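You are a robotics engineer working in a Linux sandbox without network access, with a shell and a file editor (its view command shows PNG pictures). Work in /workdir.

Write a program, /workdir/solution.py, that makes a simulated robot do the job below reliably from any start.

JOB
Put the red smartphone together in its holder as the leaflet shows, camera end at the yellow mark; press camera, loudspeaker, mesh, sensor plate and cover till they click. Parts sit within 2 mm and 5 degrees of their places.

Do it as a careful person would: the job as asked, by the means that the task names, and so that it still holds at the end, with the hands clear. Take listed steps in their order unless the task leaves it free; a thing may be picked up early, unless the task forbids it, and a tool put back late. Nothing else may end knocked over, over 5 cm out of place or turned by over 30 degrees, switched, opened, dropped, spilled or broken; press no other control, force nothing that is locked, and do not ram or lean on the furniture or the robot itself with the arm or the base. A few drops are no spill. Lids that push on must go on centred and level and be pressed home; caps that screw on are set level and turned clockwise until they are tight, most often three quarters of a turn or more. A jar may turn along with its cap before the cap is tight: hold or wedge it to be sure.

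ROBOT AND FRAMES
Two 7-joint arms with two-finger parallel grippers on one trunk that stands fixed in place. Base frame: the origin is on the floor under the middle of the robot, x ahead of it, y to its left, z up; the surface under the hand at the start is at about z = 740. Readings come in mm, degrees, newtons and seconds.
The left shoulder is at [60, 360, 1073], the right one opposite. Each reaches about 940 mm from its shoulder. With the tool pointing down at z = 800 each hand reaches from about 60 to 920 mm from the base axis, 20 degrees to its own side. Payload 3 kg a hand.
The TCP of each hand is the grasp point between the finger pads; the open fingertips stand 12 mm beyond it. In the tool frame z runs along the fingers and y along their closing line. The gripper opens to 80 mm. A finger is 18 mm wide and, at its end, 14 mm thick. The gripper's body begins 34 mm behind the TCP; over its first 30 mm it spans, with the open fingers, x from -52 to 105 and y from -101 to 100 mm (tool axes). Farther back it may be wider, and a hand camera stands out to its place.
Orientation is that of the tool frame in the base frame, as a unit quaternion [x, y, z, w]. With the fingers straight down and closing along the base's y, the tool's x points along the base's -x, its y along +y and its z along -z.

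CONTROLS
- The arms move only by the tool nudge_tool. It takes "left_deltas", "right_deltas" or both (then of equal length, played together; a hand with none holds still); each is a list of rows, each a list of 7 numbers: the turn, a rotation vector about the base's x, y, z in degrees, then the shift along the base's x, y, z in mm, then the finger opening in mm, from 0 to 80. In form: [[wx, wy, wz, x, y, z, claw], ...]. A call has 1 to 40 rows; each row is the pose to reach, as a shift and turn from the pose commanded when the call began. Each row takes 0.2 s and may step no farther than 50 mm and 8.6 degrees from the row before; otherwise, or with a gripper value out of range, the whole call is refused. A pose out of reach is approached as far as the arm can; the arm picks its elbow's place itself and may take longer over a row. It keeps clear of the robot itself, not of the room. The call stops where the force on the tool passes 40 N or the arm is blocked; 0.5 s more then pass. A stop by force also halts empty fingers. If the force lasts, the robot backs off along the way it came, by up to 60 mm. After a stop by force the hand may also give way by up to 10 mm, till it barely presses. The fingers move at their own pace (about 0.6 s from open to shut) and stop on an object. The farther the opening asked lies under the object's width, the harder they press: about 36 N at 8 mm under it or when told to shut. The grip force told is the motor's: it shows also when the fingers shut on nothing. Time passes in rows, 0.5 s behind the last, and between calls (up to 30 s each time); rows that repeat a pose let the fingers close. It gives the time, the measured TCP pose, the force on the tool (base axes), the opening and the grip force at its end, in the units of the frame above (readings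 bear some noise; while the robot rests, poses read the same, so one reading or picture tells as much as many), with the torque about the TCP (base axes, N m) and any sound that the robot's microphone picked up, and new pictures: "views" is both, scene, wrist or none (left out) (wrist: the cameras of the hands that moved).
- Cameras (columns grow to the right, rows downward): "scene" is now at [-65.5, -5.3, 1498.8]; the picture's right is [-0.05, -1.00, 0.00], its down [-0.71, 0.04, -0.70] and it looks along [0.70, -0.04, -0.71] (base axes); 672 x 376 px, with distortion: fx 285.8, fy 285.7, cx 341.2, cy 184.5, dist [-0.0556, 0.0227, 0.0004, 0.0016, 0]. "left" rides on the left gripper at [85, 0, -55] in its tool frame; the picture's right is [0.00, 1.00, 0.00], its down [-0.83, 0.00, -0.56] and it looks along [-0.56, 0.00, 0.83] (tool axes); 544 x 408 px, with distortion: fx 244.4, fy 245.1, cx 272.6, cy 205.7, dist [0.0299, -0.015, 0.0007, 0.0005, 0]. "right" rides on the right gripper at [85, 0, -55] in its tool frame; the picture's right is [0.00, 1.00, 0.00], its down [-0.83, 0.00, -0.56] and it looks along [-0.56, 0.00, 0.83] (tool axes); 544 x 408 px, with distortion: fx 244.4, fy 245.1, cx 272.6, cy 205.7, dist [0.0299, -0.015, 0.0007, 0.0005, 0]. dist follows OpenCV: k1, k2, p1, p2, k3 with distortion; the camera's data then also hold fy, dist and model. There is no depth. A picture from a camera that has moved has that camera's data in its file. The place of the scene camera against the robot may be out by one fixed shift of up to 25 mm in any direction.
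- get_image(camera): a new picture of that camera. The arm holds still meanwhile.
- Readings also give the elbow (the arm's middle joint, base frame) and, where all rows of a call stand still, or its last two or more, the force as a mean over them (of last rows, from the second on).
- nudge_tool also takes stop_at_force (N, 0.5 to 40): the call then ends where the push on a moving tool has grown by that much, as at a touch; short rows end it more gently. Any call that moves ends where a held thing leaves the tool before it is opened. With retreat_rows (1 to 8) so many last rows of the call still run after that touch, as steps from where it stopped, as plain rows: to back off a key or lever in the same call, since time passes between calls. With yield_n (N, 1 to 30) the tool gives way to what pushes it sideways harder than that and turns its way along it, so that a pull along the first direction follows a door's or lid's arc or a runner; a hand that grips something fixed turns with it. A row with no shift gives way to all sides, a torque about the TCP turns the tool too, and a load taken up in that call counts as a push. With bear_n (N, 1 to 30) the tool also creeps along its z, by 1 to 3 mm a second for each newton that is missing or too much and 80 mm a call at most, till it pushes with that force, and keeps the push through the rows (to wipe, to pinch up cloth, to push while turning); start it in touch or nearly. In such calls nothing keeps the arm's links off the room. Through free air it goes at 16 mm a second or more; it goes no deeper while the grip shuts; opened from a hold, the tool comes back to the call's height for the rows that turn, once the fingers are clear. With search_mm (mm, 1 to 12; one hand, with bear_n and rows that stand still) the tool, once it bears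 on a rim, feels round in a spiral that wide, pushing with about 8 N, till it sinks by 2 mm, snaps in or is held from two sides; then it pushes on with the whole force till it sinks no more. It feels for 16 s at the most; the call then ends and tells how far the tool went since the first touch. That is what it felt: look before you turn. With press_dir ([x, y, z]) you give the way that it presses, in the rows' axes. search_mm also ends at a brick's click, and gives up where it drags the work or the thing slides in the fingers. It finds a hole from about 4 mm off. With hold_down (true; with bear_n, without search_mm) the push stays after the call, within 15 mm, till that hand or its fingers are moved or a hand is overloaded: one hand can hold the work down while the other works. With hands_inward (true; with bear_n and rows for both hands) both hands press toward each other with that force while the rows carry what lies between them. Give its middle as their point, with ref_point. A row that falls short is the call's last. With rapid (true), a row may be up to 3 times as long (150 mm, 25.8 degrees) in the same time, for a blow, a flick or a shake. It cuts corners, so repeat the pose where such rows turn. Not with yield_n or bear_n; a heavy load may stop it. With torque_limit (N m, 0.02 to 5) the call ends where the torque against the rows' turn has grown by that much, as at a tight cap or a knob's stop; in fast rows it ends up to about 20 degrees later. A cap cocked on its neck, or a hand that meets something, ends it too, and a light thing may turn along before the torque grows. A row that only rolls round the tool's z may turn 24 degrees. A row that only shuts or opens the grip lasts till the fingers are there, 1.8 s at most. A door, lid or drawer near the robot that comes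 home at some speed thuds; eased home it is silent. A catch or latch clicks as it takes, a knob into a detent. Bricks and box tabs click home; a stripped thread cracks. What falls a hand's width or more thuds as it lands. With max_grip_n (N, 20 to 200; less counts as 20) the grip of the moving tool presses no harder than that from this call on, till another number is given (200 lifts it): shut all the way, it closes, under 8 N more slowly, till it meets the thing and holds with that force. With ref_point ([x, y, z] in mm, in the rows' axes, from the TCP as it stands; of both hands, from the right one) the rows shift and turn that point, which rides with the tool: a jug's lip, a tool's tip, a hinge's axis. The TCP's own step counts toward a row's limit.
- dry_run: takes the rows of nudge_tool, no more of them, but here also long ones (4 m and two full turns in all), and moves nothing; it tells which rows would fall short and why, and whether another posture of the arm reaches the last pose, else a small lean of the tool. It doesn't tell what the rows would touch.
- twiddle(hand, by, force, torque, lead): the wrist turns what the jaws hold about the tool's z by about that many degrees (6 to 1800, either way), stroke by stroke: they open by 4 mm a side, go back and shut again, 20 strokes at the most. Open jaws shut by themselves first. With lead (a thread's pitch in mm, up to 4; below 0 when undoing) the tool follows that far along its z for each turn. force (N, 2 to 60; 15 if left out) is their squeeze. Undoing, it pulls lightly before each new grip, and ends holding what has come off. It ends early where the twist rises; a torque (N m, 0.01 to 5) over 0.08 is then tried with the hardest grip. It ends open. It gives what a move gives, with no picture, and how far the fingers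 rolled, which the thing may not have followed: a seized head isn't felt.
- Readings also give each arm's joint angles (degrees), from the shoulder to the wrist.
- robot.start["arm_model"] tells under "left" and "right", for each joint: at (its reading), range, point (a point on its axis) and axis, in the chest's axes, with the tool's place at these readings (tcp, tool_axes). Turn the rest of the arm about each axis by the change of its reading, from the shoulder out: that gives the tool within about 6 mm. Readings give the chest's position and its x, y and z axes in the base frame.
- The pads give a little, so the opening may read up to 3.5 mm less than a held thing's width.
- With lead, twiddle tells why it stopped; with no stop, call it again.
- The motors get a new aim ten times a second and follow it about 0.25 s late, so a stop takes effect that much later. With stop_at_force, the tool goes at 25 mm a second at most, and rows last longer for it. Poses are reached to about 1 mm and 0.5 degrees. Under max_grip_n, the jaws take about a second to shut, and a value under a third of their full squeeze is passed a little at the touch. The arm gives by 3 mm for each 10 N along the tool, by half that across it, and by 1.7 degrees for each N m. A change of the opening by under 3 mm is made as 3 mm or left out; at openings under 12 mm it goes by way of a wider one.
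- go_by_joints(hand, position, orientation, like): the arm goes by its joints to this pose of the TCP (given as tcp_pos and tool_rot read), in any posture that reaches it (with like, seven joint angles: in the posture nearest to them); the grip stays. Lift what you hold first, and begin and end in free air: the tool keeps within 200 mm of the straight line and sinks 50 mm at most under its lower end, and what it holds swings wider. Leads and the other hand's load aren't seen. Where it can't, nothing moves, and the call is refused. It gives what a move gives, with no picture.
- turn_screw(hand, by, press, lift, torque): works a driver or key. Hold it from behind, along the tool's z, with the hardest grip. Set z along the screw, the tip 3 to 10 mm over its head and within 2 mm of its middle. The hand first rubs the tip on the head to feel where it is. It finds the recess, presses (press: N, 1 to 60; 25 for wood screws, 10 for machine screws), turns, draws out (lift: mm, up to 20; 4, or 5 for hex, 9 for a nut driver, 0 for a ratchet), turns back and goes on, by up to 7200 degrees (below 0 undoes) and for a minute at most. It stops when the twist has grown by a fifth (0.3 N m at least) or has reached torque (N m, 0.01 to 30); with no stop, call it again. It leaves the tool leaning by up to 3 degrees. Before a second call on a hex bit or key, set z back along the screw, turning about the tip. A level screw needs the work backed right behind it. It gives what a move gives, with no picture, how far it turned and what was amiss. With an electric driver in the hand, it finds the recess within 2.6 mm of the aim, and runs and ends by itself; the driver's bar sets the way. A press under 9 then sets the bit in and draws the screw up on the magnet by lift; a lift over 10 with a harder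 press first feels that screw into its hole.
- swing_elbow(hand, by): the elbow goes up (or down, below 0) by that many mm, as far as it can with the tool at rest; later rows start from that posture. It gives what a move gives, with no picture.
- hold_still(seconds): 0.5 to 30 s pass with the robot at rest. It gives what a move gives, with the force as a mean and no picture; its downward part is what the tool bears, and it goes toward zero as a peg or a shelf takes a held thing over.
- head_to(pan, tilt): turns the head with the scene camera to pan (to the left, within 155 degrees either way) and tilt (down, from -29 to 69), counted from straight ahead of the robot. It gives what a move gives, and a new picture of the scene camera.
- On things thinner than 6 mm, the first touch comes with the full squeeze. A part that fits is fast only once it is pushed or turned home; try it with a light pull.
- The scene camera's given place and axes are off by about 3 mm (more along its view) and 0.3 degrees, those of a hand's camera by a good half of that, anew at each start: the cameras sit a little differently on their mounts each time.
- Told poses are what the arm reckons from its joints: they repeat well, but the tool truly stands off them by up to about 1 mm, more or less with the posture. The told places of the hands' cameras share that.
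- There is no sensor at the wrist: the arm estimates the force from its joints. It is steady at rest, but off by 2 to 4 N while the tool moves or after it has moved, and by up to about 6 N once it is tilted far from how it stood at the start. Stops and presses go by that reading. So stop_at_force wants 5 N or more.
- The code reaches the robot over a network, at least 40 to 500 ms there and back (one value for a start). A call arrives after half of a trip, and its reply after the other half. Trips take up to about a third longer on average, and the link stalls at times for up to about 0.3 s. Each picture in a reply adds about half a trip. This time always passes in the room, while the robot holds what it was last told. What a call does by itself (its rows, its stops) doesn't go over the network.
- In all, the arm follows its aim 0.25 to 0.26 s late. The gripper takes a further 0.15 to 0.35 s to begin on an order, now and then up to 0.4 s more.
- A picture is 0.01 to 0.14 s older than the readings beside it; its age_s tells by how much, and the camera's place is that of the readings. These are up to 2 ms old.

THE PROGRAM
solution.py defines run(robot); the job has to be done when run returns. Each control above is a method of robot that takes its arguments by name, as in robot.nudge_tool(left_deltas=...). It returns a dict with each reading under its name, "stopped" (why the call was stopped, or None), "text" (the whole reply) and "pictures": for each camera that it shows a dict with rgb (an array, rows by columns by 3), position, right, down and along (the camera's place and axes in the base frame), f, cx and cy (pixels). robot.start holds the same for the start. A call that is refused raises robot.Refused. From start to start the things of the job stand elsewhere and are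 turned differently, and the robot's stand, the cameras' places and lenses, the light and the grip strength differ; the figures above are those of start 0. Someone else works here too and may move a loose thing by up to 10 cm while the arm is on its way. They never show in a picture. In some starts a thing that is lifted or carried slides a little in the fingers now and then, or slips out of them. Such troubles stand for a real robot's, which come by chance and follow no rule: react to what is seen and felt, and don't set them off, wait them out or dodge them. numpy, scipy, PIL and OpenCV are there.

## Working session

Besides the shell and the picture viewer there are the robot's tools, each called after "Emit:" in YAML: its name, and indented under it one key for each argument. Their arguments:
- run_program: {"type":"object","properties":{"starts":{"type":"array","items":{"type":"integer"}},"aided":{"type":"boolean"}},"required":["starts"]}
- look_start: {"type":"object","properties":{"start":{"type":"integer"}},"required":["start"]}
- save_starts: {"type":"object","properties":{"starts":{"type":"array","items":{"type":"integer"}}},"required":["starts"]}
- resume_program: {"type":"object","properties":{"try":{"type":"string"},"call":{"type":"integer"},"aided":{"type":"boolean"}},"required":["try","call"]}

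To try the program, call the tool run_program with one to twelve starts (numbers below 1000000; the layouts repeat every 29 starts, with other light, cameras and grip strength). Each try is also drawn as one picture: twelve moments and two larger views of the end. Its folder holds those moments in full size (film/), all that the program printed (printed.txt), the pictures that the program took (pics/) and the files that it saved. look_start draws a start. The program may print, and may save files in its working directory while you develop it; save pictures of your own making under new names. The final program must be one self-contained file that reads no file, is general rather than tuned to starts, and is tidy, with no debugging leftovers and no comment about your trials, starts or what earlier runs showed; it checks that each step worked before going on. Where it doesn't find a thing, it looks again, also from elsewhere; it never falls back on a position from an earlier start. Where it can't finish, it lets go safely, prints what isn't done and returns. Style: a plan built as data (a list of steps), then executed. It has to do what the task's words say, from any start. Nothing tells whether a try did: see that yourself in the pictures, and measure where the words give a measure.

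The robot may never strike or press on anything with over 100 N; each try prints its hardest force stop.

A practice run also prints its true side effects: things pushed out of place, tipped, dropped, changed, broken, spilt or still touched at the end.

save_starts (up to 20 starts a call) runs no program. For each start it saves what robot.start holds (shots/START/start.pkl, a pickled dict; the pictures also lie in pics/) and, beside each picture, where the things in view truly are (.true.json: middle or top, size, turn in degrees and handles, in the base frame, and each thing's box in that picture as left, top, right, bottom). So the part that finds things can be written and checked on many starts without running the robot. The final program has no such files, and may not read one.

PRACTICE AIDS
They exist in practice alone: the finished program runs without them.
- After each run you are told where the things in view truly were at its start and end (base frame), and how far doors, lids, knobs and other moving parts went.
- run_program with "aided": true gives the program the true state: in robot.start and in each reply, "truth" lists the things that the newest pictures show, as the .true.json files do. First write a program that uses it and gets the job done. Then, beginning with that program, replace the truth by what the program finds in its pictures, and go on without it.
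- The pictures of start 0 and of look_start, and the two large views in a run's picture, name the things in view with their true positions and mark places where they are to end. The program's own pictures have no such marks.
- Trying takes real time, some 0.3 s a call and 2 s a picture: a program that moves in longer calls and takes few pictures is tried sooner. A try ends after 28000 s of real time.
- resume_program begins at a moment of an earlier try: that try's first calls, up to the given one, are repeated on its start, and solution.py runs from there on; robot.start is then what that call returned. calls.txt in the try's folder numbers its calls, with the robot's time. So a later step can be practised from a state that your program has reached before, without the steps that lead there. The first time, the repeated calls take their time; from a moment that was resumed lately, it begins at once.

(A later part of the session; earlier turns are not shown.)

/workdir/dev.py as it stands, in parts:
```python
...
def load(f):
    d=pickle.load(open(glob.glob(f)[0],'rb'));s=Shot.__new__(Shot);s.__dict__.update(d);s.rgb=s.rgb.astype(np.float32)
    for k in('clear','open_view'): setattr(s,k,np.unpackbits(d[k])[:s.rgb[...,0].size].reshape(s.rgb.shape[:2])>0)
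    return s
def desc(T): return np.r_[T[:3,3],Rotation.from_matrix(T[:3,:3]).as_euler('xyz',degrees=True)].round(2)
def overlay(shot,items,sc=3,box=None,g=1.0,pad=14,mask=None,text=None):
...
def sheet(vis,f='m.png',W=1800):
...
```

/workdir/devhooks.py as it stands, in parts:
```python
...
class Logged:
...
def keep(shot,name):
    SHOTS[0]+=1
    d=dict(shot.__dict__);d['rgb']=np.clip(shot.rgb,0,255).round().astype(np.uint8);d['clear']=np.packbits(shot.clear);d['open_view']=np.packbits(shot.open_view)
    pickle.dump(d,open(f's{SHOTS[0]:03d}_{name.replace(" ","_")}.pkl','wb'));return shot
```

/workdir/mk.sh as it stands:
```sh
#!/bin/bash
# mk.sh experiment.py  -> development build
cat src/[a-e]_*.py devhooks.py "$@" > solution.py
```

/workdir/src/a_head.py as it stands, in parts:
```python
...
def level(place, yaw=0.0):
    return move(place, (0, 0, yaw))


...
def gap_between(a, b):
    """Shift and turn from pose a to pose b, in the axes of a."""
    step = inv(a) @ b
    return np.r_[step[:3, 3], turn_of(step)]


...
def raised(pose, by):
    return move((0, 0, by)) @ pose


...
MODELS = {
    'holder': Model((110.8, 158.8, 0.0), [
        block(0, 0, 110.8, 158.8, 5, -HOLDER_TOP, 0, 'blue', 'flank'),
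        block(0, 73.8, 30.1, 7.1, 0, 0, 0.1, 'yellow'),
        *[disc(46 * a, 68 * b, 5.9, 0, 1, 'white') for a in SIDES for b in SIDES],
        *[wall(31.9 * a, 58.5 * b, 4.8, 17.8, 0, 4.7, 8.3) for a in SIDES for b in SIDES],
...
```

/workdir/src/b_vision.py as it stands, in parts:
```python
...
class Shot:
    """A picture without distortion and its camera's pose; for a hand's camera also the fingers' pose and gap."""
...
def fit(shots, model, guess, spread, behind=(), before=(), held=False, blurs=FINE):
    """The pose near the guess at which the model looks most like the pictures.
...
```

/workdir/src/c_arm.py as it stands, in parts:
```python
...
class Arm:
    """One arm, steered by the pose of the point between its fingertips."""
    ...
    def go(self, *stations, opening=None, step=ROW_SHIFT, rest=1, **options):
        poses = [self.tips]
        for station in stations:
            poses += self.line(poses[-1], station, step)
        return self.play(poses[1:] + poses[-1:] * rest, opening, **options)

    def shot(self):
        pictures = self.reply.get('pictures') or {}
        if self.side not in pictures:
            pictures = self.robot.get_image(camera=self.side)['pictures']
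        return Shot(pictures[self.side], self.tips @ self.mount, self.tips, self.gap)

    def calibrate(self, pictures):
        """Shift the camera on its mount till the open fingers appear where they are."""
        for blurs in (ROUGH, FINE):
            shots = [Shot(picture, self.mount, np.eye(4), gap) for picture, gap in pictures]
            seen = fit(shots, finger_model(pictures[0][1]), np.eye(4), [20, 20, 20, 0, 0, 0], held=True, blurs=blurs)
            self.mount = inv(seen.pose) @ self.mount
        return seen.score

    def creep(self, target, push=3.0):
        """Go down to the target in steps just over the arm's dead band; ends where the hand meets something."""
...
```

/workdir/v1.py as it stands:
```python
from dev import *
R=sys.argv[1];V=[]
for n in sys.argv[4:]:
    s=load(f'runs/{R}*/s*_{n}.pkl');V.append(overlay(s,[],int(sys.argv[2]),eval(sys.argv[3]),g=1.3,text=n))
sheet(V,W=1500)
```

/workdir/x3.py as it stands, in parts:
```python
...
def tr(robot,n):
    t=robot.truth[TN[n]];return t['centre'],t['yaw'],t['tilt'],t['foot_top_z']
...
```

View /workdir/m.png

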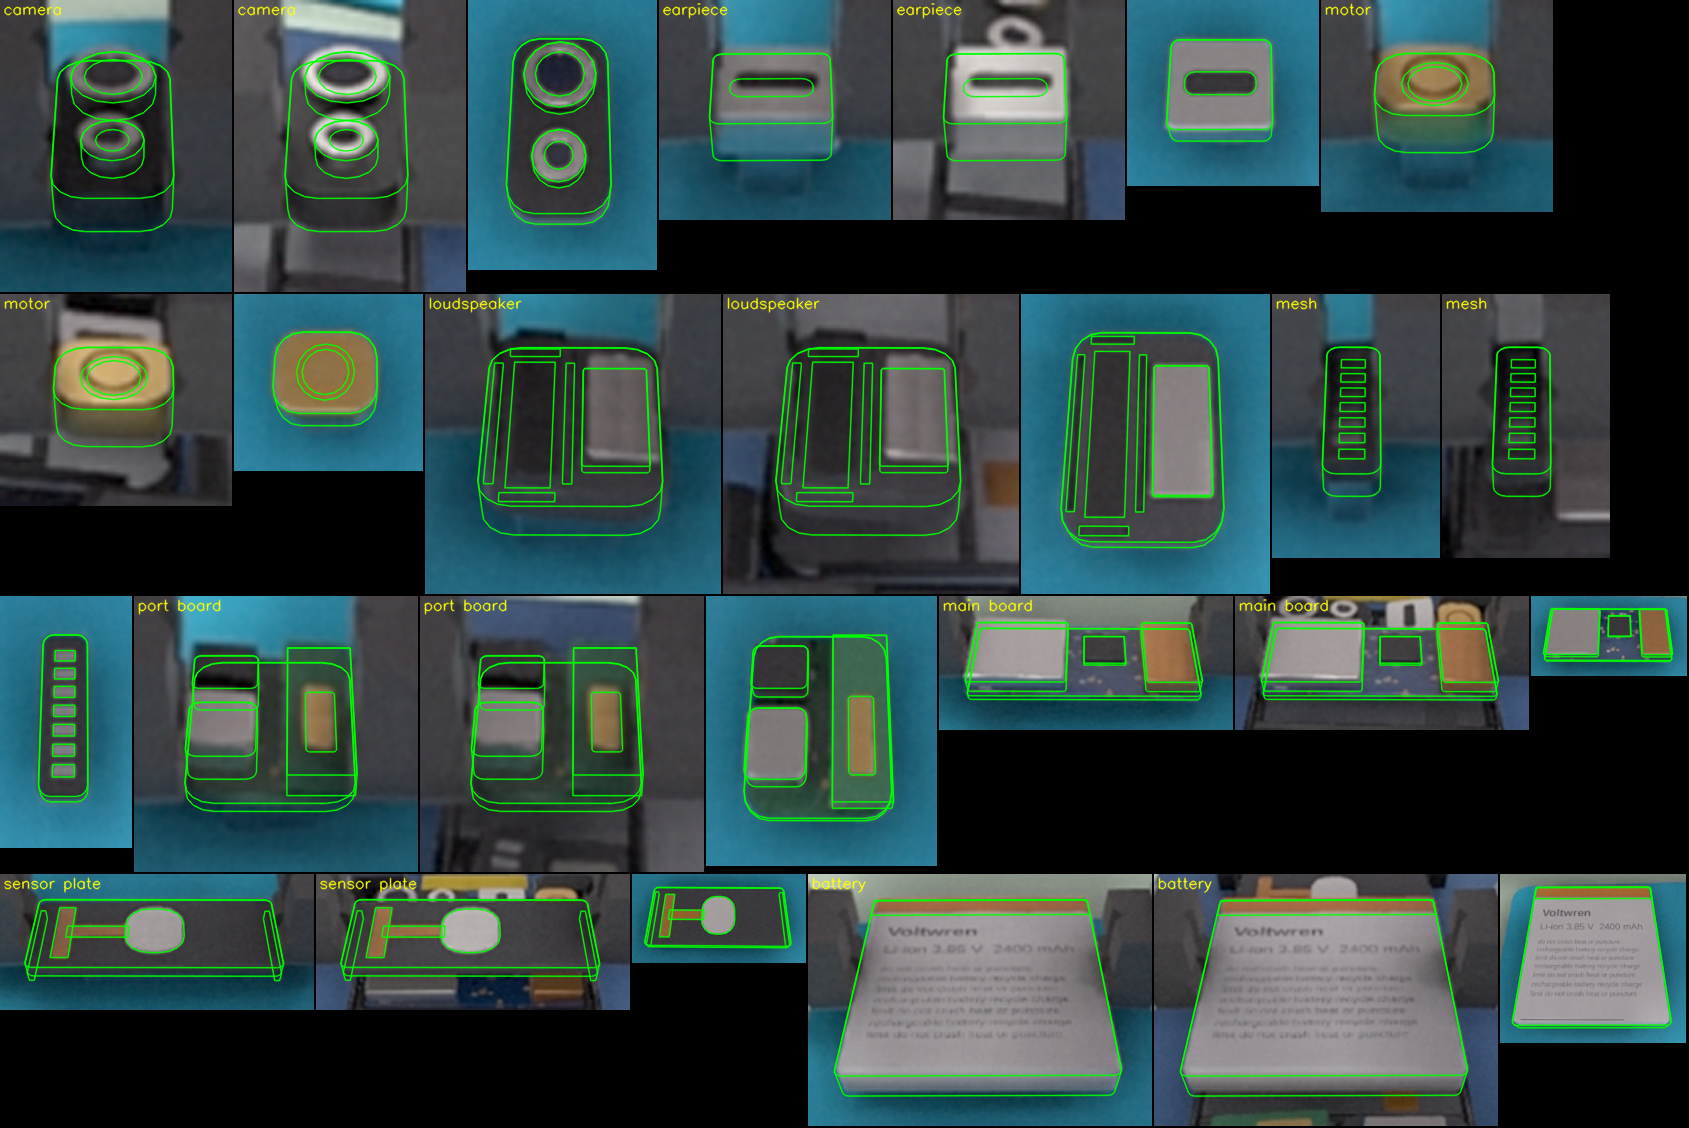

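```bash
cd /workdir && sed '/^def do(/,$d' x3.py > xc.py && cat > x4.py <<'E'
def run(robot):
    robot=Logged(robot)
    L,R=Arm(robot,'left'),Arm(robot,'right')
    L.go(level((700,100,850)),views='wrist');L.calibrate([(L.reply['pictures']['left'],L.gap)]);L.go(level((600,330,950)))
    R.go(level((700,-100,850)),views='wrist');R.calibrate([(R.reply['pictures']['right'],R.gap)])
    for n,P,h,f in (('earpiece',level((642.06,-253.78,750),-86.9),2,20),('earpiece',level((642.06,-253.78,750),-86.9),-2,20),('motor',level((591.95,-253.6,750),-93),2,200),('loudspeaker',level((654.66,-172.23,750),-87.07),1.6,20),('main board',level((800.14,-254.84,750),-88.12),1.4,20)):
        m=MODELS[n];across=n=='main board';G=level((0,0,h),90 if across else 180);w=m.size[0 if across else 1]
        R.go(raised(R.tips,20),raised(P@G,30),raised(P@G,5),opening=w+8);R.creep(P@G)
        sp=[2,2,2,3,3,3];print(n,h,f)
        for tag,op,dz in (('open',w+8,0),('shut',0,0),('up',0,2.2),('down',0,-2.2),('again',w+8,0)):
            R.go(raised(R.tips,dz),opening=op,rest=6,max_grip_n=f,views='wrist');s=keep(R.shot(),f'{n}{h}_{tag}')
            F=fit([s],m,raised(P,2.2*(tag=='up')),[2,2,0,0,0,3]);print(' ',tag,gap_between(P,F.pose)[[0,1,2,5]],round(F.score,2),desc(R.tips)[:3],R.gap,R.force,tr(robot,n)[0::3])
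E
./mk.sh xc.py x4.py
```

```text
(no output)
```

Emit:
run_program:
  starts: [0]
  aided: true

```text
start 0: the program ran to its end; ended at 91 s after 55 calls; force stops 0; side effects: none; picture: runs/010_start0/film.png
truly, at the start (base frame, mm): compact phone frame middle [814.0, 185.0, 752.0], turned -95.0 degrees; earpiece middle [643.0, -254.0, 752.0], turned -87.0 degrees; vibration motor middle [593.0, -254.0, 752.0], turned -93.0 degrees; charging port board middle [695.0, -254.0, 752.0], turned -93.0 degrees; small main board middle [801.0, -255.0, 752.0], turned -88.0 degrees; compact battery middle [785.0, -173.0, 753.0], turned -92.0 degrees; twin camera middle [711.0, -172.0, 753.0], turned -94.0 degrees; loudspeaker middle [655.0, -172.0, 752.0], turned -87.0 degrees; slotted speaker mesh middle [599.0, -172.0, 751.0], turned -90.0 degrees; fingerprint sensor plate middle [747.0, -255.0, 750.0], turned -92.0 degrees; compact back cover middle [630.0, 78.0, 745.0], turned 35.0 degrees; new small screen middle [640.0, -370.0, 752.0], turned -90.0 degrees; parts mat middle [728.0, -370.0, 745.0], turned -90.0 degrees; parts mat middle [695.0, -214.0, 745.0], turned -90.0 degrees; keypad middle [712.0, -505.0, 762.0], turned -90.0 degrees; front cover middle [738.0, -505.0, 760.0], turned -90.0 degrees
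truly, at the end (base frame, mm): compact phone frame middle [814.0, 185.0, 752.0], turned -95.0 degrees; charging port board middle [695.0, -254.0, 752.0], turned -93.0 degrees; small main board middle [801.0, -255.0, 752.0], turned -88.0 degrees; compact battery middle [785.0, -173.0, 753.0], turned -92.0 degrees; loudspeaker middle [655.0, -172.0, 752.0], turned -87.0 degrees; fingerprint sensor plate middle [747.0, -255.0, 750.0], turned -92.0 degrees; compact back cover middle [630.0, 78.0, 745.0], turned 35.0 degrees; parts mat middle [695.0, -214.0, 745.0], turned -90.0 degrees; parts mat middle [728.0, -370.0, 745.0], turned -90.0 degrees; new small screen middle [640.0, -370.0, 752.0], turned -90.0 degrees; front cover middle [738.0, -505.0, 760.0], turned -90.0 degrees; keypad middle [712.0, -505.0, 762.0], turned -90.0 degrees; leaflet middle [1049.0, -45.0, 873.0], turned -81.0 degrees; leaflet middle [1037.0, -505.0, 873.0], turned -90.0 degrees; parts mat middle [809.0, 141.0, 745.0], turned -97.0 degrees; red scrap tray middle [738.0, -635.0, 751.0], turned -90.0 degrees
0.5 -0.4] ([643.0, -254.0, 752.0], [750.0, 755.0])
  shut [-1.84 -0.6   0.   -1.19] 0.63 [ 641.33 -253.93  748.3 ] 12.0 [-0.4  0.5 -0.5] ([642.0, -254.0, 753.0], [751.0, 756.0])
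  up [-1.62 -0.51  2.2  -1.21] 0.57 [ 641.43 -253.73  750.2 ] 12.0 [-0.4  0.4 -0.5] ([642.0, -254.0, 755.0], [753.0, 758.0])
  down [-1.57 -0.71  0.   -0.98] 0.63 [ 641.23 -253.93  748.1 ] 12.0 [-1.   0.   0.2] ([642.0, -254.0, 753.0], [751.0, 756.0])
  again [-0.24 -0.78  0.   -0.89] 0.66 [ 641.23 -253.93  748.1 ] 21.2 [-0.9  0.   0.2] ([642.0, -254.0, 752.0], [750.0, 755.0])
motor 2 200
  open [-0.32 -0.03  0.    0.45] 0.69 [ 592.08 -253.25  751.7 ] 21.2 [-0.3  0.5 -1.1] ([593.0, -254.0, 752.0], [750.0, 755.0])
  shut [-1.45  0.29  0.   -2.62] 0.49 [ 592.18 -253.25  751.7 ] 11.6 [-0.2  0.6 -1.2] ([593.0, -254.0, 753.0], [751.0, 756.0])
  up [-0.95  0.2   2.2  -1.71] 0.4 [ 592.08 -253.35  753.6 ] 11.6 [-0.2  1.  -1.3] ([593.0, -254.0, 755.0], [753.0, 758.0])
  down [-1.23  0.4   0.   -2.11] 0.48 [ 592.28 -253.35  751.6 ] 11.6 [ 1.1  0.7 -1.6] ([593.0, -254.0, 753.0], [751.0, 756.0])
  again [-0.12  0.39  0.   -0.65] 0.72 [ 592.28 -253.35  751.6 ] 20.8 [ 1.   0.7 -1.7] ([593.0, -254.0, 752.0], [750.0, 755.0])
loudspeaker 1.6 20
  open [-0.46 -0.07  0.   -0.01] 0.64 [ 654.53 -172.7   751.9 ] 26.4 [ 1.4  0.3 -1.2] ([655.0, -172.0, 752.0], [750.0, 755.0])
  shut [-0.42 -0.07  0.    0.26] 0.48 [ 654.53 -172.7   751.9 ] 17.2 [ 1.5  0.2 -1.2] ([655.0, -172.0, 752.0], [750.0, 755.0])
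  up [-0.29 -0.15  2.2   0.27] 0.48 [ 654.43 -172.6   753.9 ] 17.2 [ 1.  -0.9 -1.4] ([655.0, -172.0, 754.0], [752.0, 757.0])
  down [-0.25 -0.16  0.    0.33] 0.48 [ 654.43 -172.6   751.7 ] 17.2 [ 0.5  0.  -1.9] ([655.0, -172.0, 752.0], [750.0, 755.0])
  again [-0.19 -0.2   0.    0.33] 0.62 [ 654.43 -172.6   751.7 ] 26.4 [ 0.6  0.2 -2. ] ([655.0, -172.0, 752.0], [750.0, 755.0])
main board 1.4 20
  open [-0.12  0.16  0.   -0.  ] 0.64 [ 799.95 -255.08  750.2 ] 56.4 [ 1.1  1.7 -0.6] ([801.0, -255.0, 752.0], [750.0, 754.0])
  shut [0.18 0.77 0.   1.11] 0.52 [ 799.95 -255.08  750.2 ] 47.2 [ 1.2  1.6 -0.6] ([801.0, -255.0, 753.0], [750.0, 755.0])
  up [0.08 0.8  2.2  1.03] 0.52 [ 799.85 -254.98  752.5 ] 47.2 [ 2.1  1.7 -1.1] ([801.0, -255.0, 755.0], [752.0, 757.0])
  down [-0.13  0.89  0.    1.07] 0.52 [ 799.55 -254.78  750.6 ] 47.2 [ 1.8  1.  -1. ] ([801.0, -255.0, 753.0], [750.0, 755.0])
  again [ 0.04 -0.17  0.   -0.  ] 0.65 [ 799.55 -254.78  750.6 ] 56.0 [ 1.8  1.  -1. ] ([801.0, -255.0, 752.0], [750.0, 754.0])
```

```bash
cd /workdir && head -14 runs/010_start0/printed.txt | sed 's/  */ /g'; python3 v1.py 010 3 '(220,230,320,320)' {earpiece2,earpiece-2,motor2,loudspeaker1.6}_{open,shut,up,down,again}; sed -i 's/W=1500/W=1520/' v1.py;  python3 v1.py 010 3 '(220,230,320,320)' {earpiece2,earpiece-2,motor2,loudspeaker1.6}_{open,shut,up,down,again}
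```

```text
earpiece 2 20
 open [-0.49 -0.02 0. -0.76] 0.45 [ 642.28 -254.28 751.4 ] 20.8 [ 0.9 1. -0.4] ([643.0, -254.0, 752.0], [750.0, 755.0])
 shut [-1.96 0.36 0. -2.49] 0.63 [ 642.28 -254.28 751.4 ] 12.0 [ 0.9 1.1 -0.4] ([643.0, -254.0, 754.0], [751.0, 756.0])
 up [-1.96 0.27 2.2 -2.7 ] 0.57 [ 642.18 -254.28 753.6 ] 12.0 [ 0.8 1.2 -0.9] ([643.0, -254.0, 756.0], [753.0, 759.0])
 down [-2.47 0.26 0. -2.5 ] 0.62 [ 642.18 -254.18 751.7 ] 12.0 [-0.1 1.3 -0.7] ([643.0, -254.0, 754.0], [751.0, 757.0])
 again [-0.42 0.14 0. -1.03] 0.66 [ 642.18 -254.18 751.7 ] 20.8 [-0.1 1.4 -0.7] ([643.0, -254.0, 752.0], [750.0, 755.0])
earpiece -2 20
 open [-0.43 0.24 0. -0.97] 0.67 [ 641.33 -253.93 748.3 ] 20.8 [-0.1 0.5 -0.4] ([643.0, -254.0, 752.0], [750.0, 755.0])
 shut [-1.84 -0.6 0. -1.19] 0.63 [ 641.33 -253.93 748.3 ] 12.0 [-0.4 0.5 -0.5] ([642.0, -254.0, 753.0], [751.0, 756.0])
 up [-1.62 -0.51 2.2 -1.21] 0.57 [ 641.43 -253.73 750.2 ] 12.0 [-0.4 0.4 -0.5] ([642.0, -254.0, 755.0], [753.0, 758.0])
 down [-1.57 -0.71 0. -0.98] 0.63 [ 641.23 -253.93 748.1 ] 12.0 [-1. 0. 0.2] ([642.0, -254.0, 753.0], [751.0, 756.0])
 again [-0.24 -0.78 0. -0.89] 0.66 [ 641.23 -253.93 748.1 ] 21.2 [-0.9 0. 0.2] ([642.0, -254.0, 752.0], [750.0, 755.0])
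motor 2 200
 open [-0.32 -0.03 0. 0.45] 0.69 [ 592.08 -253.25 751.7 ] 21.2 [-0.3 0.5 -1.1] ([593.0, -254.0, 752.0], [750.0, 755.0])
```

View /workdir/m.png

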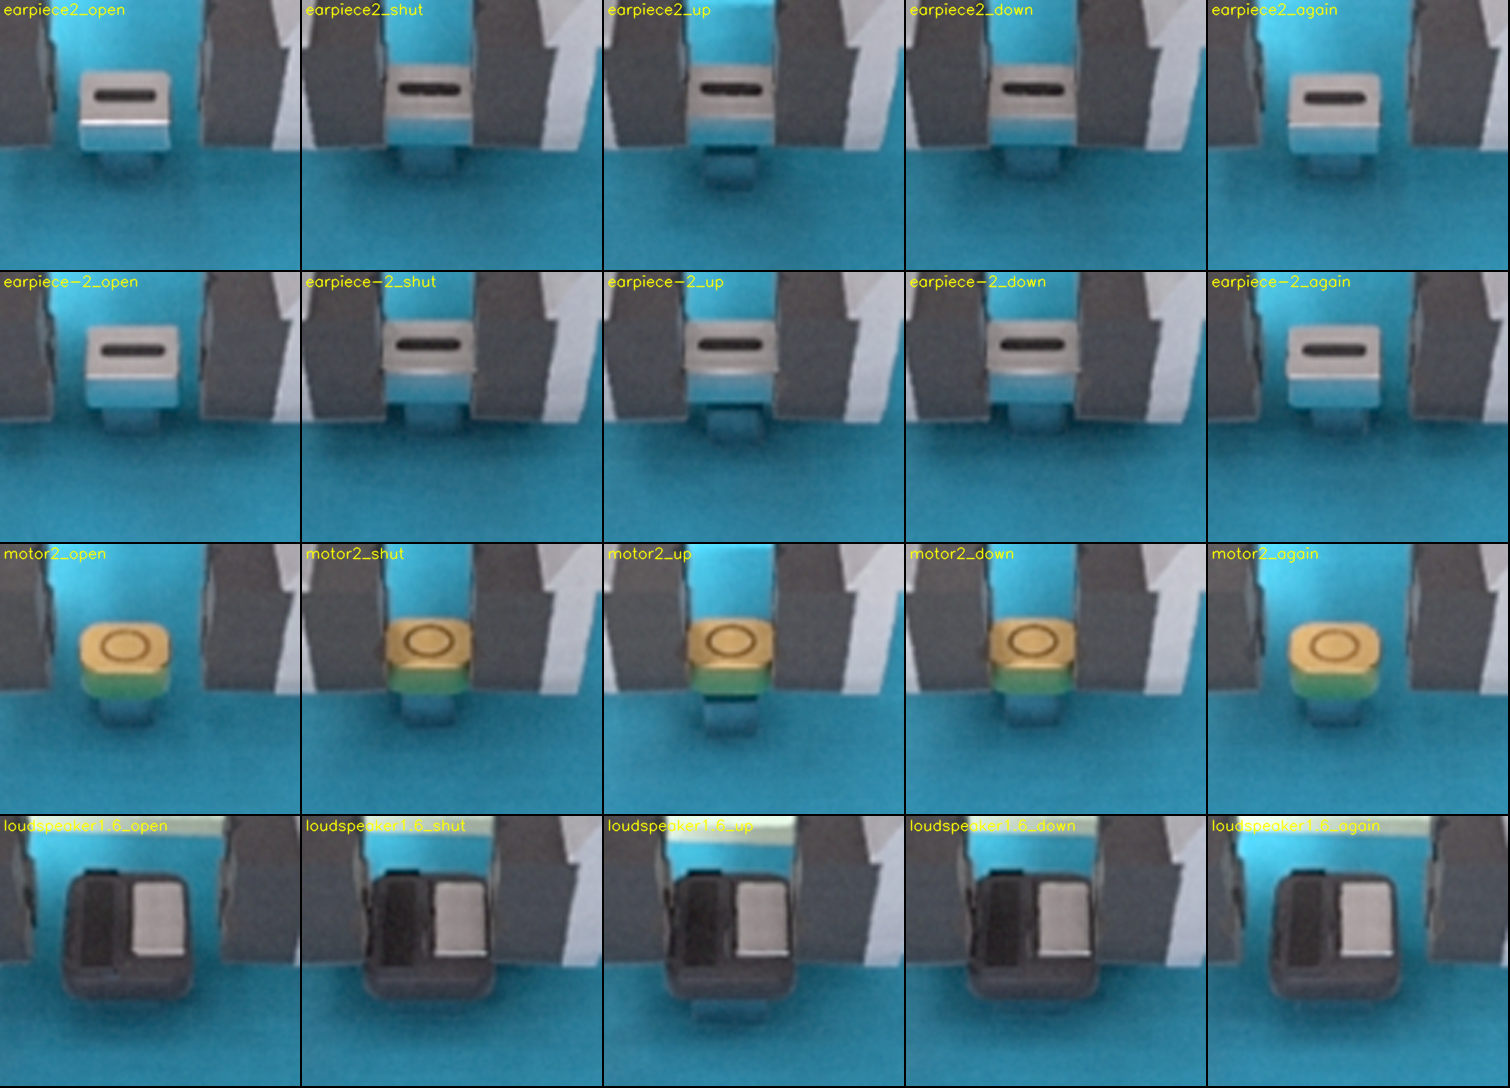

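```bash
cd /workdir && cat > x5.py <<'E'
def run(robot):
    robot=Logged(robot)
    L,R=Arm(robot,'left'),Arm(robot,'right')
    R.go(level((560,-380,950)))
    for arm,y in ((L,120),(R,-160)):
        raw=[]
        for x in (540,660,790):
            arm.go(level((x,y,885)),views='wrist');raw.append((arm.reply['pictures'][arm.side],arm.gap,arm.tips))
        arm.calibrate([r[:2] for r in raw])
        for p,g,t in raw: keep(Shot(p,t@arm.mount,t,g),'survey')
        arm.go(level((560,np.sign(y)*380,950)))
    pickle.dump(robot.truth,open('truth.pkl','wb'))
E
./mk.sh xc.py x5.py
```

```text
(no output)
```

Emit:
run_program:
  starts: [1,2,3,8,13,17,22,28]
  aided: true

```text
start 1: the program ran to its end; ended at 18 s after 9 calls; force stops 0; side effects: none; picture: runs/011_start1/film.png
truly, at the start (base frame, mm): compact phone frame middle [730.0, 190.0, 752.0], turned -88.0 degrees; earpiece middle [688.0, -234.0, 752.0], turned -90.0 degrees; vibration motor middle [638.0, -232.0, 752.0], turned -96.0 degrees; charging port board middle [740.0, -237.0, 752.0], turned -96.0 degrees; small main board middle [846.0, -241.0, 752.0], turned -91.0 degrees; compact battery middle [834.0, -159.0, 753.0], turned -95.0 degrees; twin camera middle [760.0, -156.0, 753.0], turned -97.0 degrees; loudspeaker middle [704.0, -153.0, 752.0], turned -90.0 degrees; slotted speaker mesh middle [648.0, -151.0, 751.0], turned -93.0 degrees; fingerprint sensor plate middle [792.0, -239.0, 750.0], turned -95.0 degrees; compact back cover middle [703.0, 75.0, 747.0], turned 84.0 degrees; parts mat middle [731.0, 146.0, 745.0], turned -90.0 degrees; new small screen middle [640.0, -370.0, 752.0], turned -90.0 degrees; parts mat middle [728.0, -370.0, 745.0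], turned -90.0 degrees; parts mat middle [742.0, -197.0, 745.0], turned -93.0 degrees; keypad middle [712.0, -505.0, 762.0], turned -90.0 degrees
truly, at the end (base frame, mm): compact phone frame middle [730.0, 190.0, 752.0], turned -88.0 degrees; earpiece middle [688.0, -234.0, 752.0], turned -90.0 degrees; vibration motor middle [638.0, -232.0, 752.0], turned -96.0 degrees; charging port board middle [740.0, -237.0, 752.0], turned -96.0 degrees; small main board middle [846.0, -241.0, 752.0], turned -91.0 degrees; compact battery middle [834.0, -159.0, 753.0], turned -95.0 degrees; twin camera middle [760.0, -156.0, 753.0], turned -97.0 degrees; loudspeaker middle [704.0, -153.0, 752.0], turned -90.0 degrees; slotted speaker mesh middle [648.0, -151.0, 751.0], turned -93.0 degrees; fingerprint sensor plate middle [792.0, -239.0, 750.0], turned -95.0 degrees; compact back cover middle [703.0, 75.0, 747.0], turned 84.0 degrees; new small screen middle [640.0, -370.0, 752.0], turned -90.0 degrees; parts mat middle [728.0, -370.0, 745.0], turned -90.0 degrees; keypad middle [712.0, -505.0, 762.0], turned -90.0 degrees; front cover middle [738.0, -505.0, 760.0], turned -90.0 degrees; screen clip middle [764.0, -505.0, 761.0], turned -90.0 degrees

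start 2: the program ran to its end; ended at 18 s after 9 calls; force stops 0; side effects: none; picture: runs/011_start2/film.png
truly, at the start (base frame, mm): compact phone frame middle [715.0, 166.0, 752.0], turned -83.0 degrees; earpiece middle [680.0, -224.0, 752.0], turned -85.0 degrees; vibration motor middle [630.0, -226.0, 752.0], turned -91.0 degrees; charging port board middle [732.0, -222.0, 752.0], turned -91.0 degrees; small main board middle [838.0, -217.0, 752.0], turned -86.0 degrees; compact battery middle [819.0, -136.0, 753.0], turned -90.0 degrees; twin camera middle [745.0, -139.0, 753.0], turned -92.0 degrees; loudspeaker middle [689.0, -141.0, 752.0], turned -85.0 degrees; slotted speaker mesh middle [633.0, -144.0, 751.0], turned -88.0 degrees; fingerprint sensor plate middle [784.0, -219.0, 750.0], turned -90.0 degrees; compact back cover middle [873.0, 94.0, 745.0], turned 12.0 degrees; parts mat middle [718.0, 123.0, 745.0], turned -85.0 degrees; new small screen middle [640.0, -370.0, 752.0], turned -90.0 degrees; parts mat middle [731.0, -182.0, 745.0], turned -88.0 degrees; parts mat middle [728.0, -370.0, 745.0], turned -90.0 degrees; keypad middle [712.0, -505.0, 762.0], turned -90.0 degrees
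truly, at the end (base frame, mm): compact phone frame middle [715.0, 166.0, 752.0], turned -83.0 degrees; earpiece middle [680.0, -224.0, 752.0], turned -85.0 degrees; vibration motor middle [630.0, -226.0, 752.0], turned -91.0 degrees; charging port board middle [732.0, -222.0, 752.0], turned -91.0 degrees; small main board middle [838.0, -217.0, 752.0], turned -86.0 degrees; compact battery middle [819.0, -136.0, 753.0], turned -90.0 degrees; twin camera middle [745.0, -139.0, 753.0], turned -92.0 degrees; loudspeaker middle [689.0, -141.0, 752.0], turned -85.0 degrees; slotted speaker mesh middle [633.0, -144.0, 751.0], turned -88.0 degrees; fingerprint sensor plate middle [784.0, -219.0, 750.0], turned -90.0 degrees; compact back cover middle [873.0, 94.0, 745.0], turned 12.0 degrees; new small screen middle [640.0, -370.0, 752.0], turned -90.0 degrees; parts mat middle [728.0, -370.0, 745.0], turned -90.0 degrees; keypad middle [712.0, -505.0, 762.0], turned -90.0 degrees; front cover middle [738.0, -505.0, 760.0], turned -90.0 degrees; cracked small screen middle [764.0, -505.0, 760.0], turned -90.0 degrees

start 3: the program ran to its end; ended at 18 s after 9 calls; force stops 0; side effects: none; picture: runs/011_start3/film.png
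truly, at the start (base frame, mm): compact phone frame middle [664.0, 277.0, 752.0], turned -89.0 degrees; earpiece middle [612.0, -148.0, 752.0], turned -87.0 degrees; vibration motor middle [562.0, -147.0, 752.0], turned -93.0 degrees; charging port board middle [664.0, -148.0, 752.0], turned -93.0 degrees; small main board middle [770.0, -149.0, 752.0], turned -88.0 degrees; compact battery middle [755.0, -67.0, 753.0], turned -92.0 degrees; twin camera middle [681.0, -66.0, 753.0], turned -94.0 degrees; loudspeaker middle [625.0, -66.0, 752.0], turned -87.0 degrees; slotted speaker mesh middle [569.0, -65.0, 751.0], turned -90.0 degrees; fingerprint sensor plate middle [716.0, -149.0, 750.0], turned -92.0 degrees; compact back cover middle [598.0, 49.0, 745.0], turned 88.0 degrees; new small screen middle [640.0, -270.0, 752.0], turned -90.0 degrees; keypad middle [712.0, -405.0, 762.0], turned -90.0 degrees; parts mat middle [663.0, 233.0, 745.0], turned -91.0 degrees; parts mat middle [728.0, -270.0, 745.0], turned -90.0 degrees; front cover middle [738.0, -405.0, 760.0], turned -90.0 degrees
truly, at the end (base frame, mm): compact phone frame middle [664.0, 277.0, 752.0], turned -89.0 degrees; earpiece middle [612.0, -148.0, 752.0], turned -87.0 degrees; vibration motor middle [562.0, -147.0, 752.0], turned -93.0 degrees; charging port board middle [664.0, -148.0, 752.0], turned -93.0 degrees; small main board middle [770.0, -149.0, 752.0], turned -88.0 degrees; compact battery middle [755.0, -67.0, 753.0], turned -92.0 degrees; twin camera middle [681.0, -66.0, 753.0], turned -94.0 degrees; loudspeaker middle [625.0, -66.0, 752.0], turned -87.0 degrees; slotted speaker mesh middle [569.0, -65.0, 751.0], turned -90.0 degrees; fingerprint sensor plate middle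 [716.0, -149.0, 750.0], turned -92.0 degrees; compact back cover middle [598.0, 49.0, 745.0], turned 88.0 degrees; new small screen middle [640.0, -270.0, 752.0], turned -90.0 degrees; keypad middle [712.0, -405.0, 762.0], turned -90.0 degrees; front cover middle [738.0, -405.0, 760.0], turned -90.0 degrees; parts mat middle [663.0, 233.0, 745.0], turned -91.0 degrees; cracked small screen middle [764.0, -405.0, 760.0], turned -90.0 degrees

start 8: the program ran to its end; ended at 20 s after 9 calls; force stops 0; side effects: none; picture: runs/011_start8/film.png
truly, at the start (base frame, mm): compact phone frame middle [733.0, 240.0, 752.0], turned -88.0 degrees; earpiece middle [668.0, -203.0, 752.0], turned -85.0 degrees; vibration motor middle [618.0, -204.0, 752.0], turned -91.0 degrees; charging port board middle [720.0, -201.0, 752.0], turned -91.0 degrees; small main board middle [825.0, -198.0, 752.0], turned -86.0 degrees; compact battery middle [807.0, -117.0, 753.0], turned -90.0 degrees; twin camera middle [733.0, -119.0, 753.0], turned -92.0 degrees; loudspeaker middle [677.0, -120.0, 752.0], turned -85.0 degrees; slotted speaker mesh middle [621.0, -122.0, 751.0], turned -88.0 degrees; fingerprint sensor plate middle [771.0, -200.0, 750.0], turned -90.0 degrees; compact back cover middle [590.0, 79.0, 745.0], turned 15.0 degrees; parts mat middle [733.0, 196.0, 745.0], turned -90.0 degrees; new small screen middle [640.0, -320.0, 752.0], turned -90.0 degrees; parts mat middle [728.0, -320.0, 745.0], turned -90.0 degrees; parts mat middle [718.0, -161.0, 745.0], turned -88.0 degrees; keypad middle [712.0, -455.0, 762.0], turned -90.0 degrees
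truly, at the end (base frame, mm): compact phone frame middle [733.0, 240.0, 752.0], turned -88.0 degrees; earpiece middle [668.0, -203.0, 752.0], turned -85.0 degrees; vibration motor middle [618.0, -204.0, 752.0], turned -91.0 degrees; charging port board middle [720.0, -201.0, 752.0], turned -91.0 degrees; small main board middle [825.0, -198.0, 752.0], turned -86.0 degrees; compact battery middle [807.0, -117.0, 753.0], turned -90.0 degrees; twin camera middle [733.0, -119.0, 753.0], turned -92.0 degrees; loudspeaker middle [677.0, -120.0, 752.0], turned -85.0 degrees; slotted speaker mesh middle [621.0, -122.0, 751.0], turned -88.0 degrees; fingerprint sensor plate middle [771.0, -200.0, 750.0], turned -90.0 degrees; compact back cover middle [590.0, 79.0, 745.0], turned 15.0 degrees; new small screen middle [640.0, -320.0, 752.0], turned -90.0 degrees; keypad middle [712.0, -455.0, 762.0], turned -90.0 degrees; parts mat middle [728.0, -320.0, 745.0], turned -90.0 degrees; front cover middle [738.0, -455.0, 760.0], turned -90.0 degrees; screen clip middle [764.0, -455.0, 761.0], turned -90.0 degrees

start 13: the program ran to its end; ended at 19 s after 9 calls; force stops 0; side effects: none; picture: runs/011_start13/film.png
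truly, at the start (base frame, mm): compact phone frame middle [716.0, 292.0, 752.0], turned -89.0 degrees; earpiece middle [651.0, -158.0, 752.0], turned -85.0 degrees; vibration motor middle [601.0, -160.0, 752.0], turned -91.0 degrees; charging port board middle [703.0, -157.0, 752.0], turned -91.0 degrees; small main board middle [809.0, -154.0, 752.0], turned -86.0 degrees; compact battery middle [790.0, -72.0, 753.0], turned -90.0 degrees; twin camera middle [716.0, -75.0, 753.0], turned -92.0 degrees; loudspeaker middle [660.0, -76.0, 752.0], turned -85.0 degrees; slotted speaker mesh middle [604.0, -78.0, 751.0], turned -88.0 degrees; fingerprint sensor plate middle [755.0, -155.0, 750.0], turned -90.0 degrees; compact back cover middle [783.0, 171.0, 747.0], turned -80.0 degrees; new small screen middle [640.0, -270.0, 752.0], turned -90.0 degrees; parts mat middle [728.0, -270.0, 745.0], turned -90.0 degrees; parts mat middle [702.0, -117.0, 745.0], turned -88.0 degrees; keypad middle [712.0, -405.0, 762.0], turned -90.0 degrees; front cover middle [738.0, -405.0, 760.0], turned -90.0 degrees
truly, at the end (base frame, mm): compact phone frame middle [716.0, 292.0, 752.0], turned -89.0 degrees; earpiece middle [651.0, -158.0, 752.0], turned -85.0 degrees; vibration motor middle [601.0, -160.0, 752.0], turned -91.0 degrees; charging port board middle [703.0, -157.0, 752.0], turned -91.0 degrees; small main board middle [809.0, -154.0, 752.0], turned -86.0 degrees; compact battery middle [790.0, -72.0, 753.0], turned -90.0 degrees; twin camera middle [716.0, -75.0, 753.0], turned -92.0 degrees; loudspeaker middle [660.0, -76.0, 752.0], turned -85.0 degrees; slotted speaker mesh middle [604.0, -78.0, 751.0], turned -88.0 degrees; fingerprint sensor plate middle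 [755.0, -155.0, 750.0], turned -90.0 degrees; compact back cover middle [783.0, 171.0, 747.0], turned -80.0 degrees; new small screen middle [640.0, -270.0, 752.0], turned -90.0 degrees; keypad middle [712.0, -405.0, 762.0], turned -90.0 degrees; front cover middle [738.0, -405.0, 760.0], turned -90.0 degrees; cracked small screen middle [764.0, -405.0, 760.0], turned -90.0 degrees; parts mat middle [728.0, -270.0, 745.0], turned -90.0 degrees

start 17: the program ran to its end; ended at 18 s after 9 calls; force stops 0; side effects: none; picture: runs/011_start17/film.png
truly, at the start (base frame, mm): compact phone frame middle [750.0, 188.0, 752.0], turned -91.0 degrees; earpiece middle [642.0, -252.0, 752.0], turned -88.0 degrees; vibration motor middle [592.0, -251.0, 752.0], turned -94.0 degrees; charging port board middle [694.0, -254.0, 752.0], turned -94.0 degrees; small main board middle [800.0, -256.0, 752.0], turned -89.0 degrees; compact battery middle [786.0, -174.0, 753.0], turned -93.0 degrees; twin camera middle [712.0, -172.0, 753.0], turned -95.0 degrees; loudspeaker middle [656.0, -171.0, 752.0], turned -88.0 degrees; slotted speaker mesh middle [600.0, -169.0, 751.0], turned -91.0 degrees; fingerprint sensor plate middle [746.0, -255.0, 750.0], turned -93.0 degrees; compact back cover middle [670.0, 80.0, 747.0], turned -114.0 degrees; new small screen middle [640.0, -370.0, 752.0], turned -90.0 degrees; parts mat middle [748.0, 144.0, 745.0], turned -93.0 degrees; parts mat middle [728.0, -370.0, 745.0], turned -90.0 degrees; parts mat middle [695.0, -214.0, 745.0], turned -91.0 degrees; keypad middle [712.0, -505.0, 762.0], turned -90.0 degrees
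truly, at the end (base frame, mm): compact phone frame middle [750.0, 188.0, 752.0], turned -91.0 degrees; earpiece middle [642.0, -252.0, 752.0], turned -88.0 degrees; vibration motor middle [592.0, -251.0, 752.0], turned -94.0 degrees; charging port board middle [694.0, -254.0, 752.0], turned -94.0 degrees; small main board middle [800.0, -256.0, 752.0], turned -89.0 degrees; compact battery middle [786.0, -174.0, 753.0], turned -93.0 degrees; twin camera middle [712.0, -172.0, 753.0], turned -95.0 degrees; loudspeaker middle [656.0, -171.0, 752.0], turned -88.0 degrees; slotted speaker mesh middle [600.0, -169.0, 751.0], turned -91.0 degrees; fingerprint sensor plate middle [746.0, -255.0, 750.0], turned -93.0 degrees; compact back cover middle [670.0, 80.0, 747.0], turned -114.0 degrees; new small screen middle [640.0, -370.0, 752.0], turned -90.0 degrees; parts mat middle [728.0, -370.0, 745.0], turned -90.0 degrees; keypad middle [712.0, -505.0, 762.0], turned -90.0 degrees; front cover middle [738.0, -505.0, 760.0], turned -90.0 degrees; parts mat middle [695.0, -214.0, 745.0], turned -91.0 degrees

start 22: the program ran to its end; ended at 19 s after 9 calls; force stops 0; side effects: none; picture: runs/011_start22/film.png
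truly, at the start (base frame, mm): compact phone frame middle [710.0, 184.0, 752.0], turned -81.0 degrees; earpiece middle [694.0, -239.0, 752.0], turned -89.0 degrees; vibration motor middle [644.0, -237.0, 752.0], turned -95.0 degrees; charging port board middle [746.0, -241.0, 752.0], turned -95.0 degrees; small main board middle [852.0, -244.0, 752.0], turned -90.0 degrees; compact battery middle [839.0, -162.0, 753.0], turned -94.0 degrees; twin camera middle [765.0, -159.0, 753.0], turned -96.0 degrees; loudspeaker middle [709.0, -157.0, 752.0], turned -89.0 degrees; slotted speaker mesh middle [653.0, -155.0, 751.0], turned -92.0 degrees; fingerprint sensor plate middle [798.0, -242.0, 750.0], turned -94.0 degrees; compact back cover middle [793.0, 62.0, 747.0], turned -84.0 degrees; new small screen middle [640.0, -370.0, 752.0], turned -90.0 degrees; parts mat middle [728.0, -370.0, 745.0], turned -90.0 degrees; keypad middle [712.0, -505.0, 762.0], turned -90.0 degrees; front cover middle [738.0, -505.0, 760.0], turned -90.0 degrees; parts mat middle [715.0, 140.0, 745.0], turned -83.0 degrees
truly, at the end (base frame, mm): compact phone frame middle [710.0, 184.0, 752.0], turned -81.0 degrees; earpiece middle [694.0, -239.0, 752.0], turned -89.0 degrees; vibration motor middle [644.0, -237.0, 752.0], turned -95.0 degrees; charging port board middle [746.0, -241.0, 752.0], turned -95.0 degrees; small main board middle [852.0, -244.0, 752.0], turned -90.0 degrees; compact battery middle [839.0, -162.0, 753.0], turned -94.0 degrees; twin camera middle [765.0, -159.0, 753.0], turned -96.0 degrees; loudspeaker middle [709.0, -157.0, 752.0], turned -89.0 degrees; slotted speaker mesh middle [653.0, -155.0, 751.0], turned -92.0 degrees; fingerprint sensor plate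 middle [798.0, -242.0, 750.0], turned -94.0 degrees; compact back cover middle [793.0, 62.0, 747.0], turned -84.0 degrees; new small screen middle [640.0, -370.0, 752.0], turned -90.0 degrees; parts mat middle [728.0, -370.0, 745.0], turned -90.0 degrees; keypad middle [712.0, -505.0, 762.0], turned -90.0 degrees; front cover middle [738.0, -505.0, 760.0], turned -90.0 degrees; cracked small screen middle [764.0, -505.0, 760.0], turned -90.0 degrees

start 28: the program ran to its end; ended at 20 s after 9 calls; force stops 0; side effects: none; picture: runs/011_start28/film.png
truly, at the start (base frame, mm): compact phone frame middle [526.0, 131.0, 752.0], turned -50.0 degrees; earpiece middle [759.0, -178.0, 752.0], turned -45.0 degrees; vibration motor middle [722.0, -211.0, 752.0], turned -51.0 degrees; charging port board middle [797.0, -143.0, 752.0], turned -51.0 degrees; small main board middle [876.0, -72.0, 752.0], turned -46.0 degrees; compact battery middle [809.0, -22.0, 753.0], turned -50.0 degrees; twin camera middle [754.0, -71.0, 753.0], turned -52.0 degrees; loudspeaker middle [713.0, -109.0, 752.0], turned -45.0 degrees; slotted speaker mesh middle [671.0, -147.0, 751.0], turned -48.0 degrees; fingerprint sensor plate middle [836.0, -108.0, 750.0], turned -50.0 degrees; compact back cover middle [531.0, -8.0, 747.0], turned 123.0 degrees; parts mat middle [553.0, 97.0, 745.0], turned -52.0 degrees; new small screen middle [856.0, -304.0, 752.0], turned -45.0 degrees; parts mat middle [770.0, -113.0, 745.0], turned -48.0 degrees; leaflet middle [913.0, 225.0, 873.0], turned -34.0 degrees; parts mat middle [918.0, -242.0, 745.0], turned -45.0 degrees
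truly, at the end (base frame, mm): compact phone frame middle [526.0, 131.0, 752.0], turned -50.0 degrees; earpiece middle [759.0, -178.0, 752.0], turned -45.0 degrees; vibration motor middle [722.0, -211.0, 752.0], turned -51.0 degrees; charging port board middle [797.0, -143.0, 752.0], turned -51.0 degrees; small main board middle [876.0, -72.0, 752.0], turned -46.0 degrees; compact battery middle [809.0, -22.0, 753.0], turned -50.0 degrees; twin camera middle [754.0, -71.0, 753.0], turned -52.0 degrees; loudspeaker middle [713.0, -109.0, 752.0], turned -45.0 degrees; slotted speaker mesh middle [671.0, -147.0, 751.0], turned -48.0 degrees; fingerprint sensor plate middle [836.0, -108.0, 750.0], turned -50.0 degrees; compact back cover middle [531.0, -8.0, 747.0], turned 123.0 degrees; parts mat middle [553.0, 97.0, 745.0], turned -52.0 degrees; new small screen middle [856.0, -304.0, 752.0], turned -45.0 degrees; leaflet middle [913.0, 225.0, 873.0], turned -34.0 degrees; parts mat middle [770.0, -113.0, 745.0], turned -48.0 degrees; parts mat middle [918.0, -242.0, 745.0], turned -45.0 degrees
```

```bash
cd /workdir; ls runs; cat > v2.py <<'E'
from dev import *
V=[]
for r in sys.argv[1:]:
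    for f in sorted(glob.glob(f'runs/{r}*/s*survey.pkl')): V.append(overlay(load(f),[],1,(0,0,544,408)))
sheet(V,W=1640)
E
python3 v2.py '*_start28' '*_start3/../*_start3'
```

```text
002_start1
004_start0
005_start0
006_start0
007_start0
008_start0
009_start0
010_start0
011_start1
011_start13
011_start17
011_start2
011_start22
011_start28
011_start3
011_start8
```

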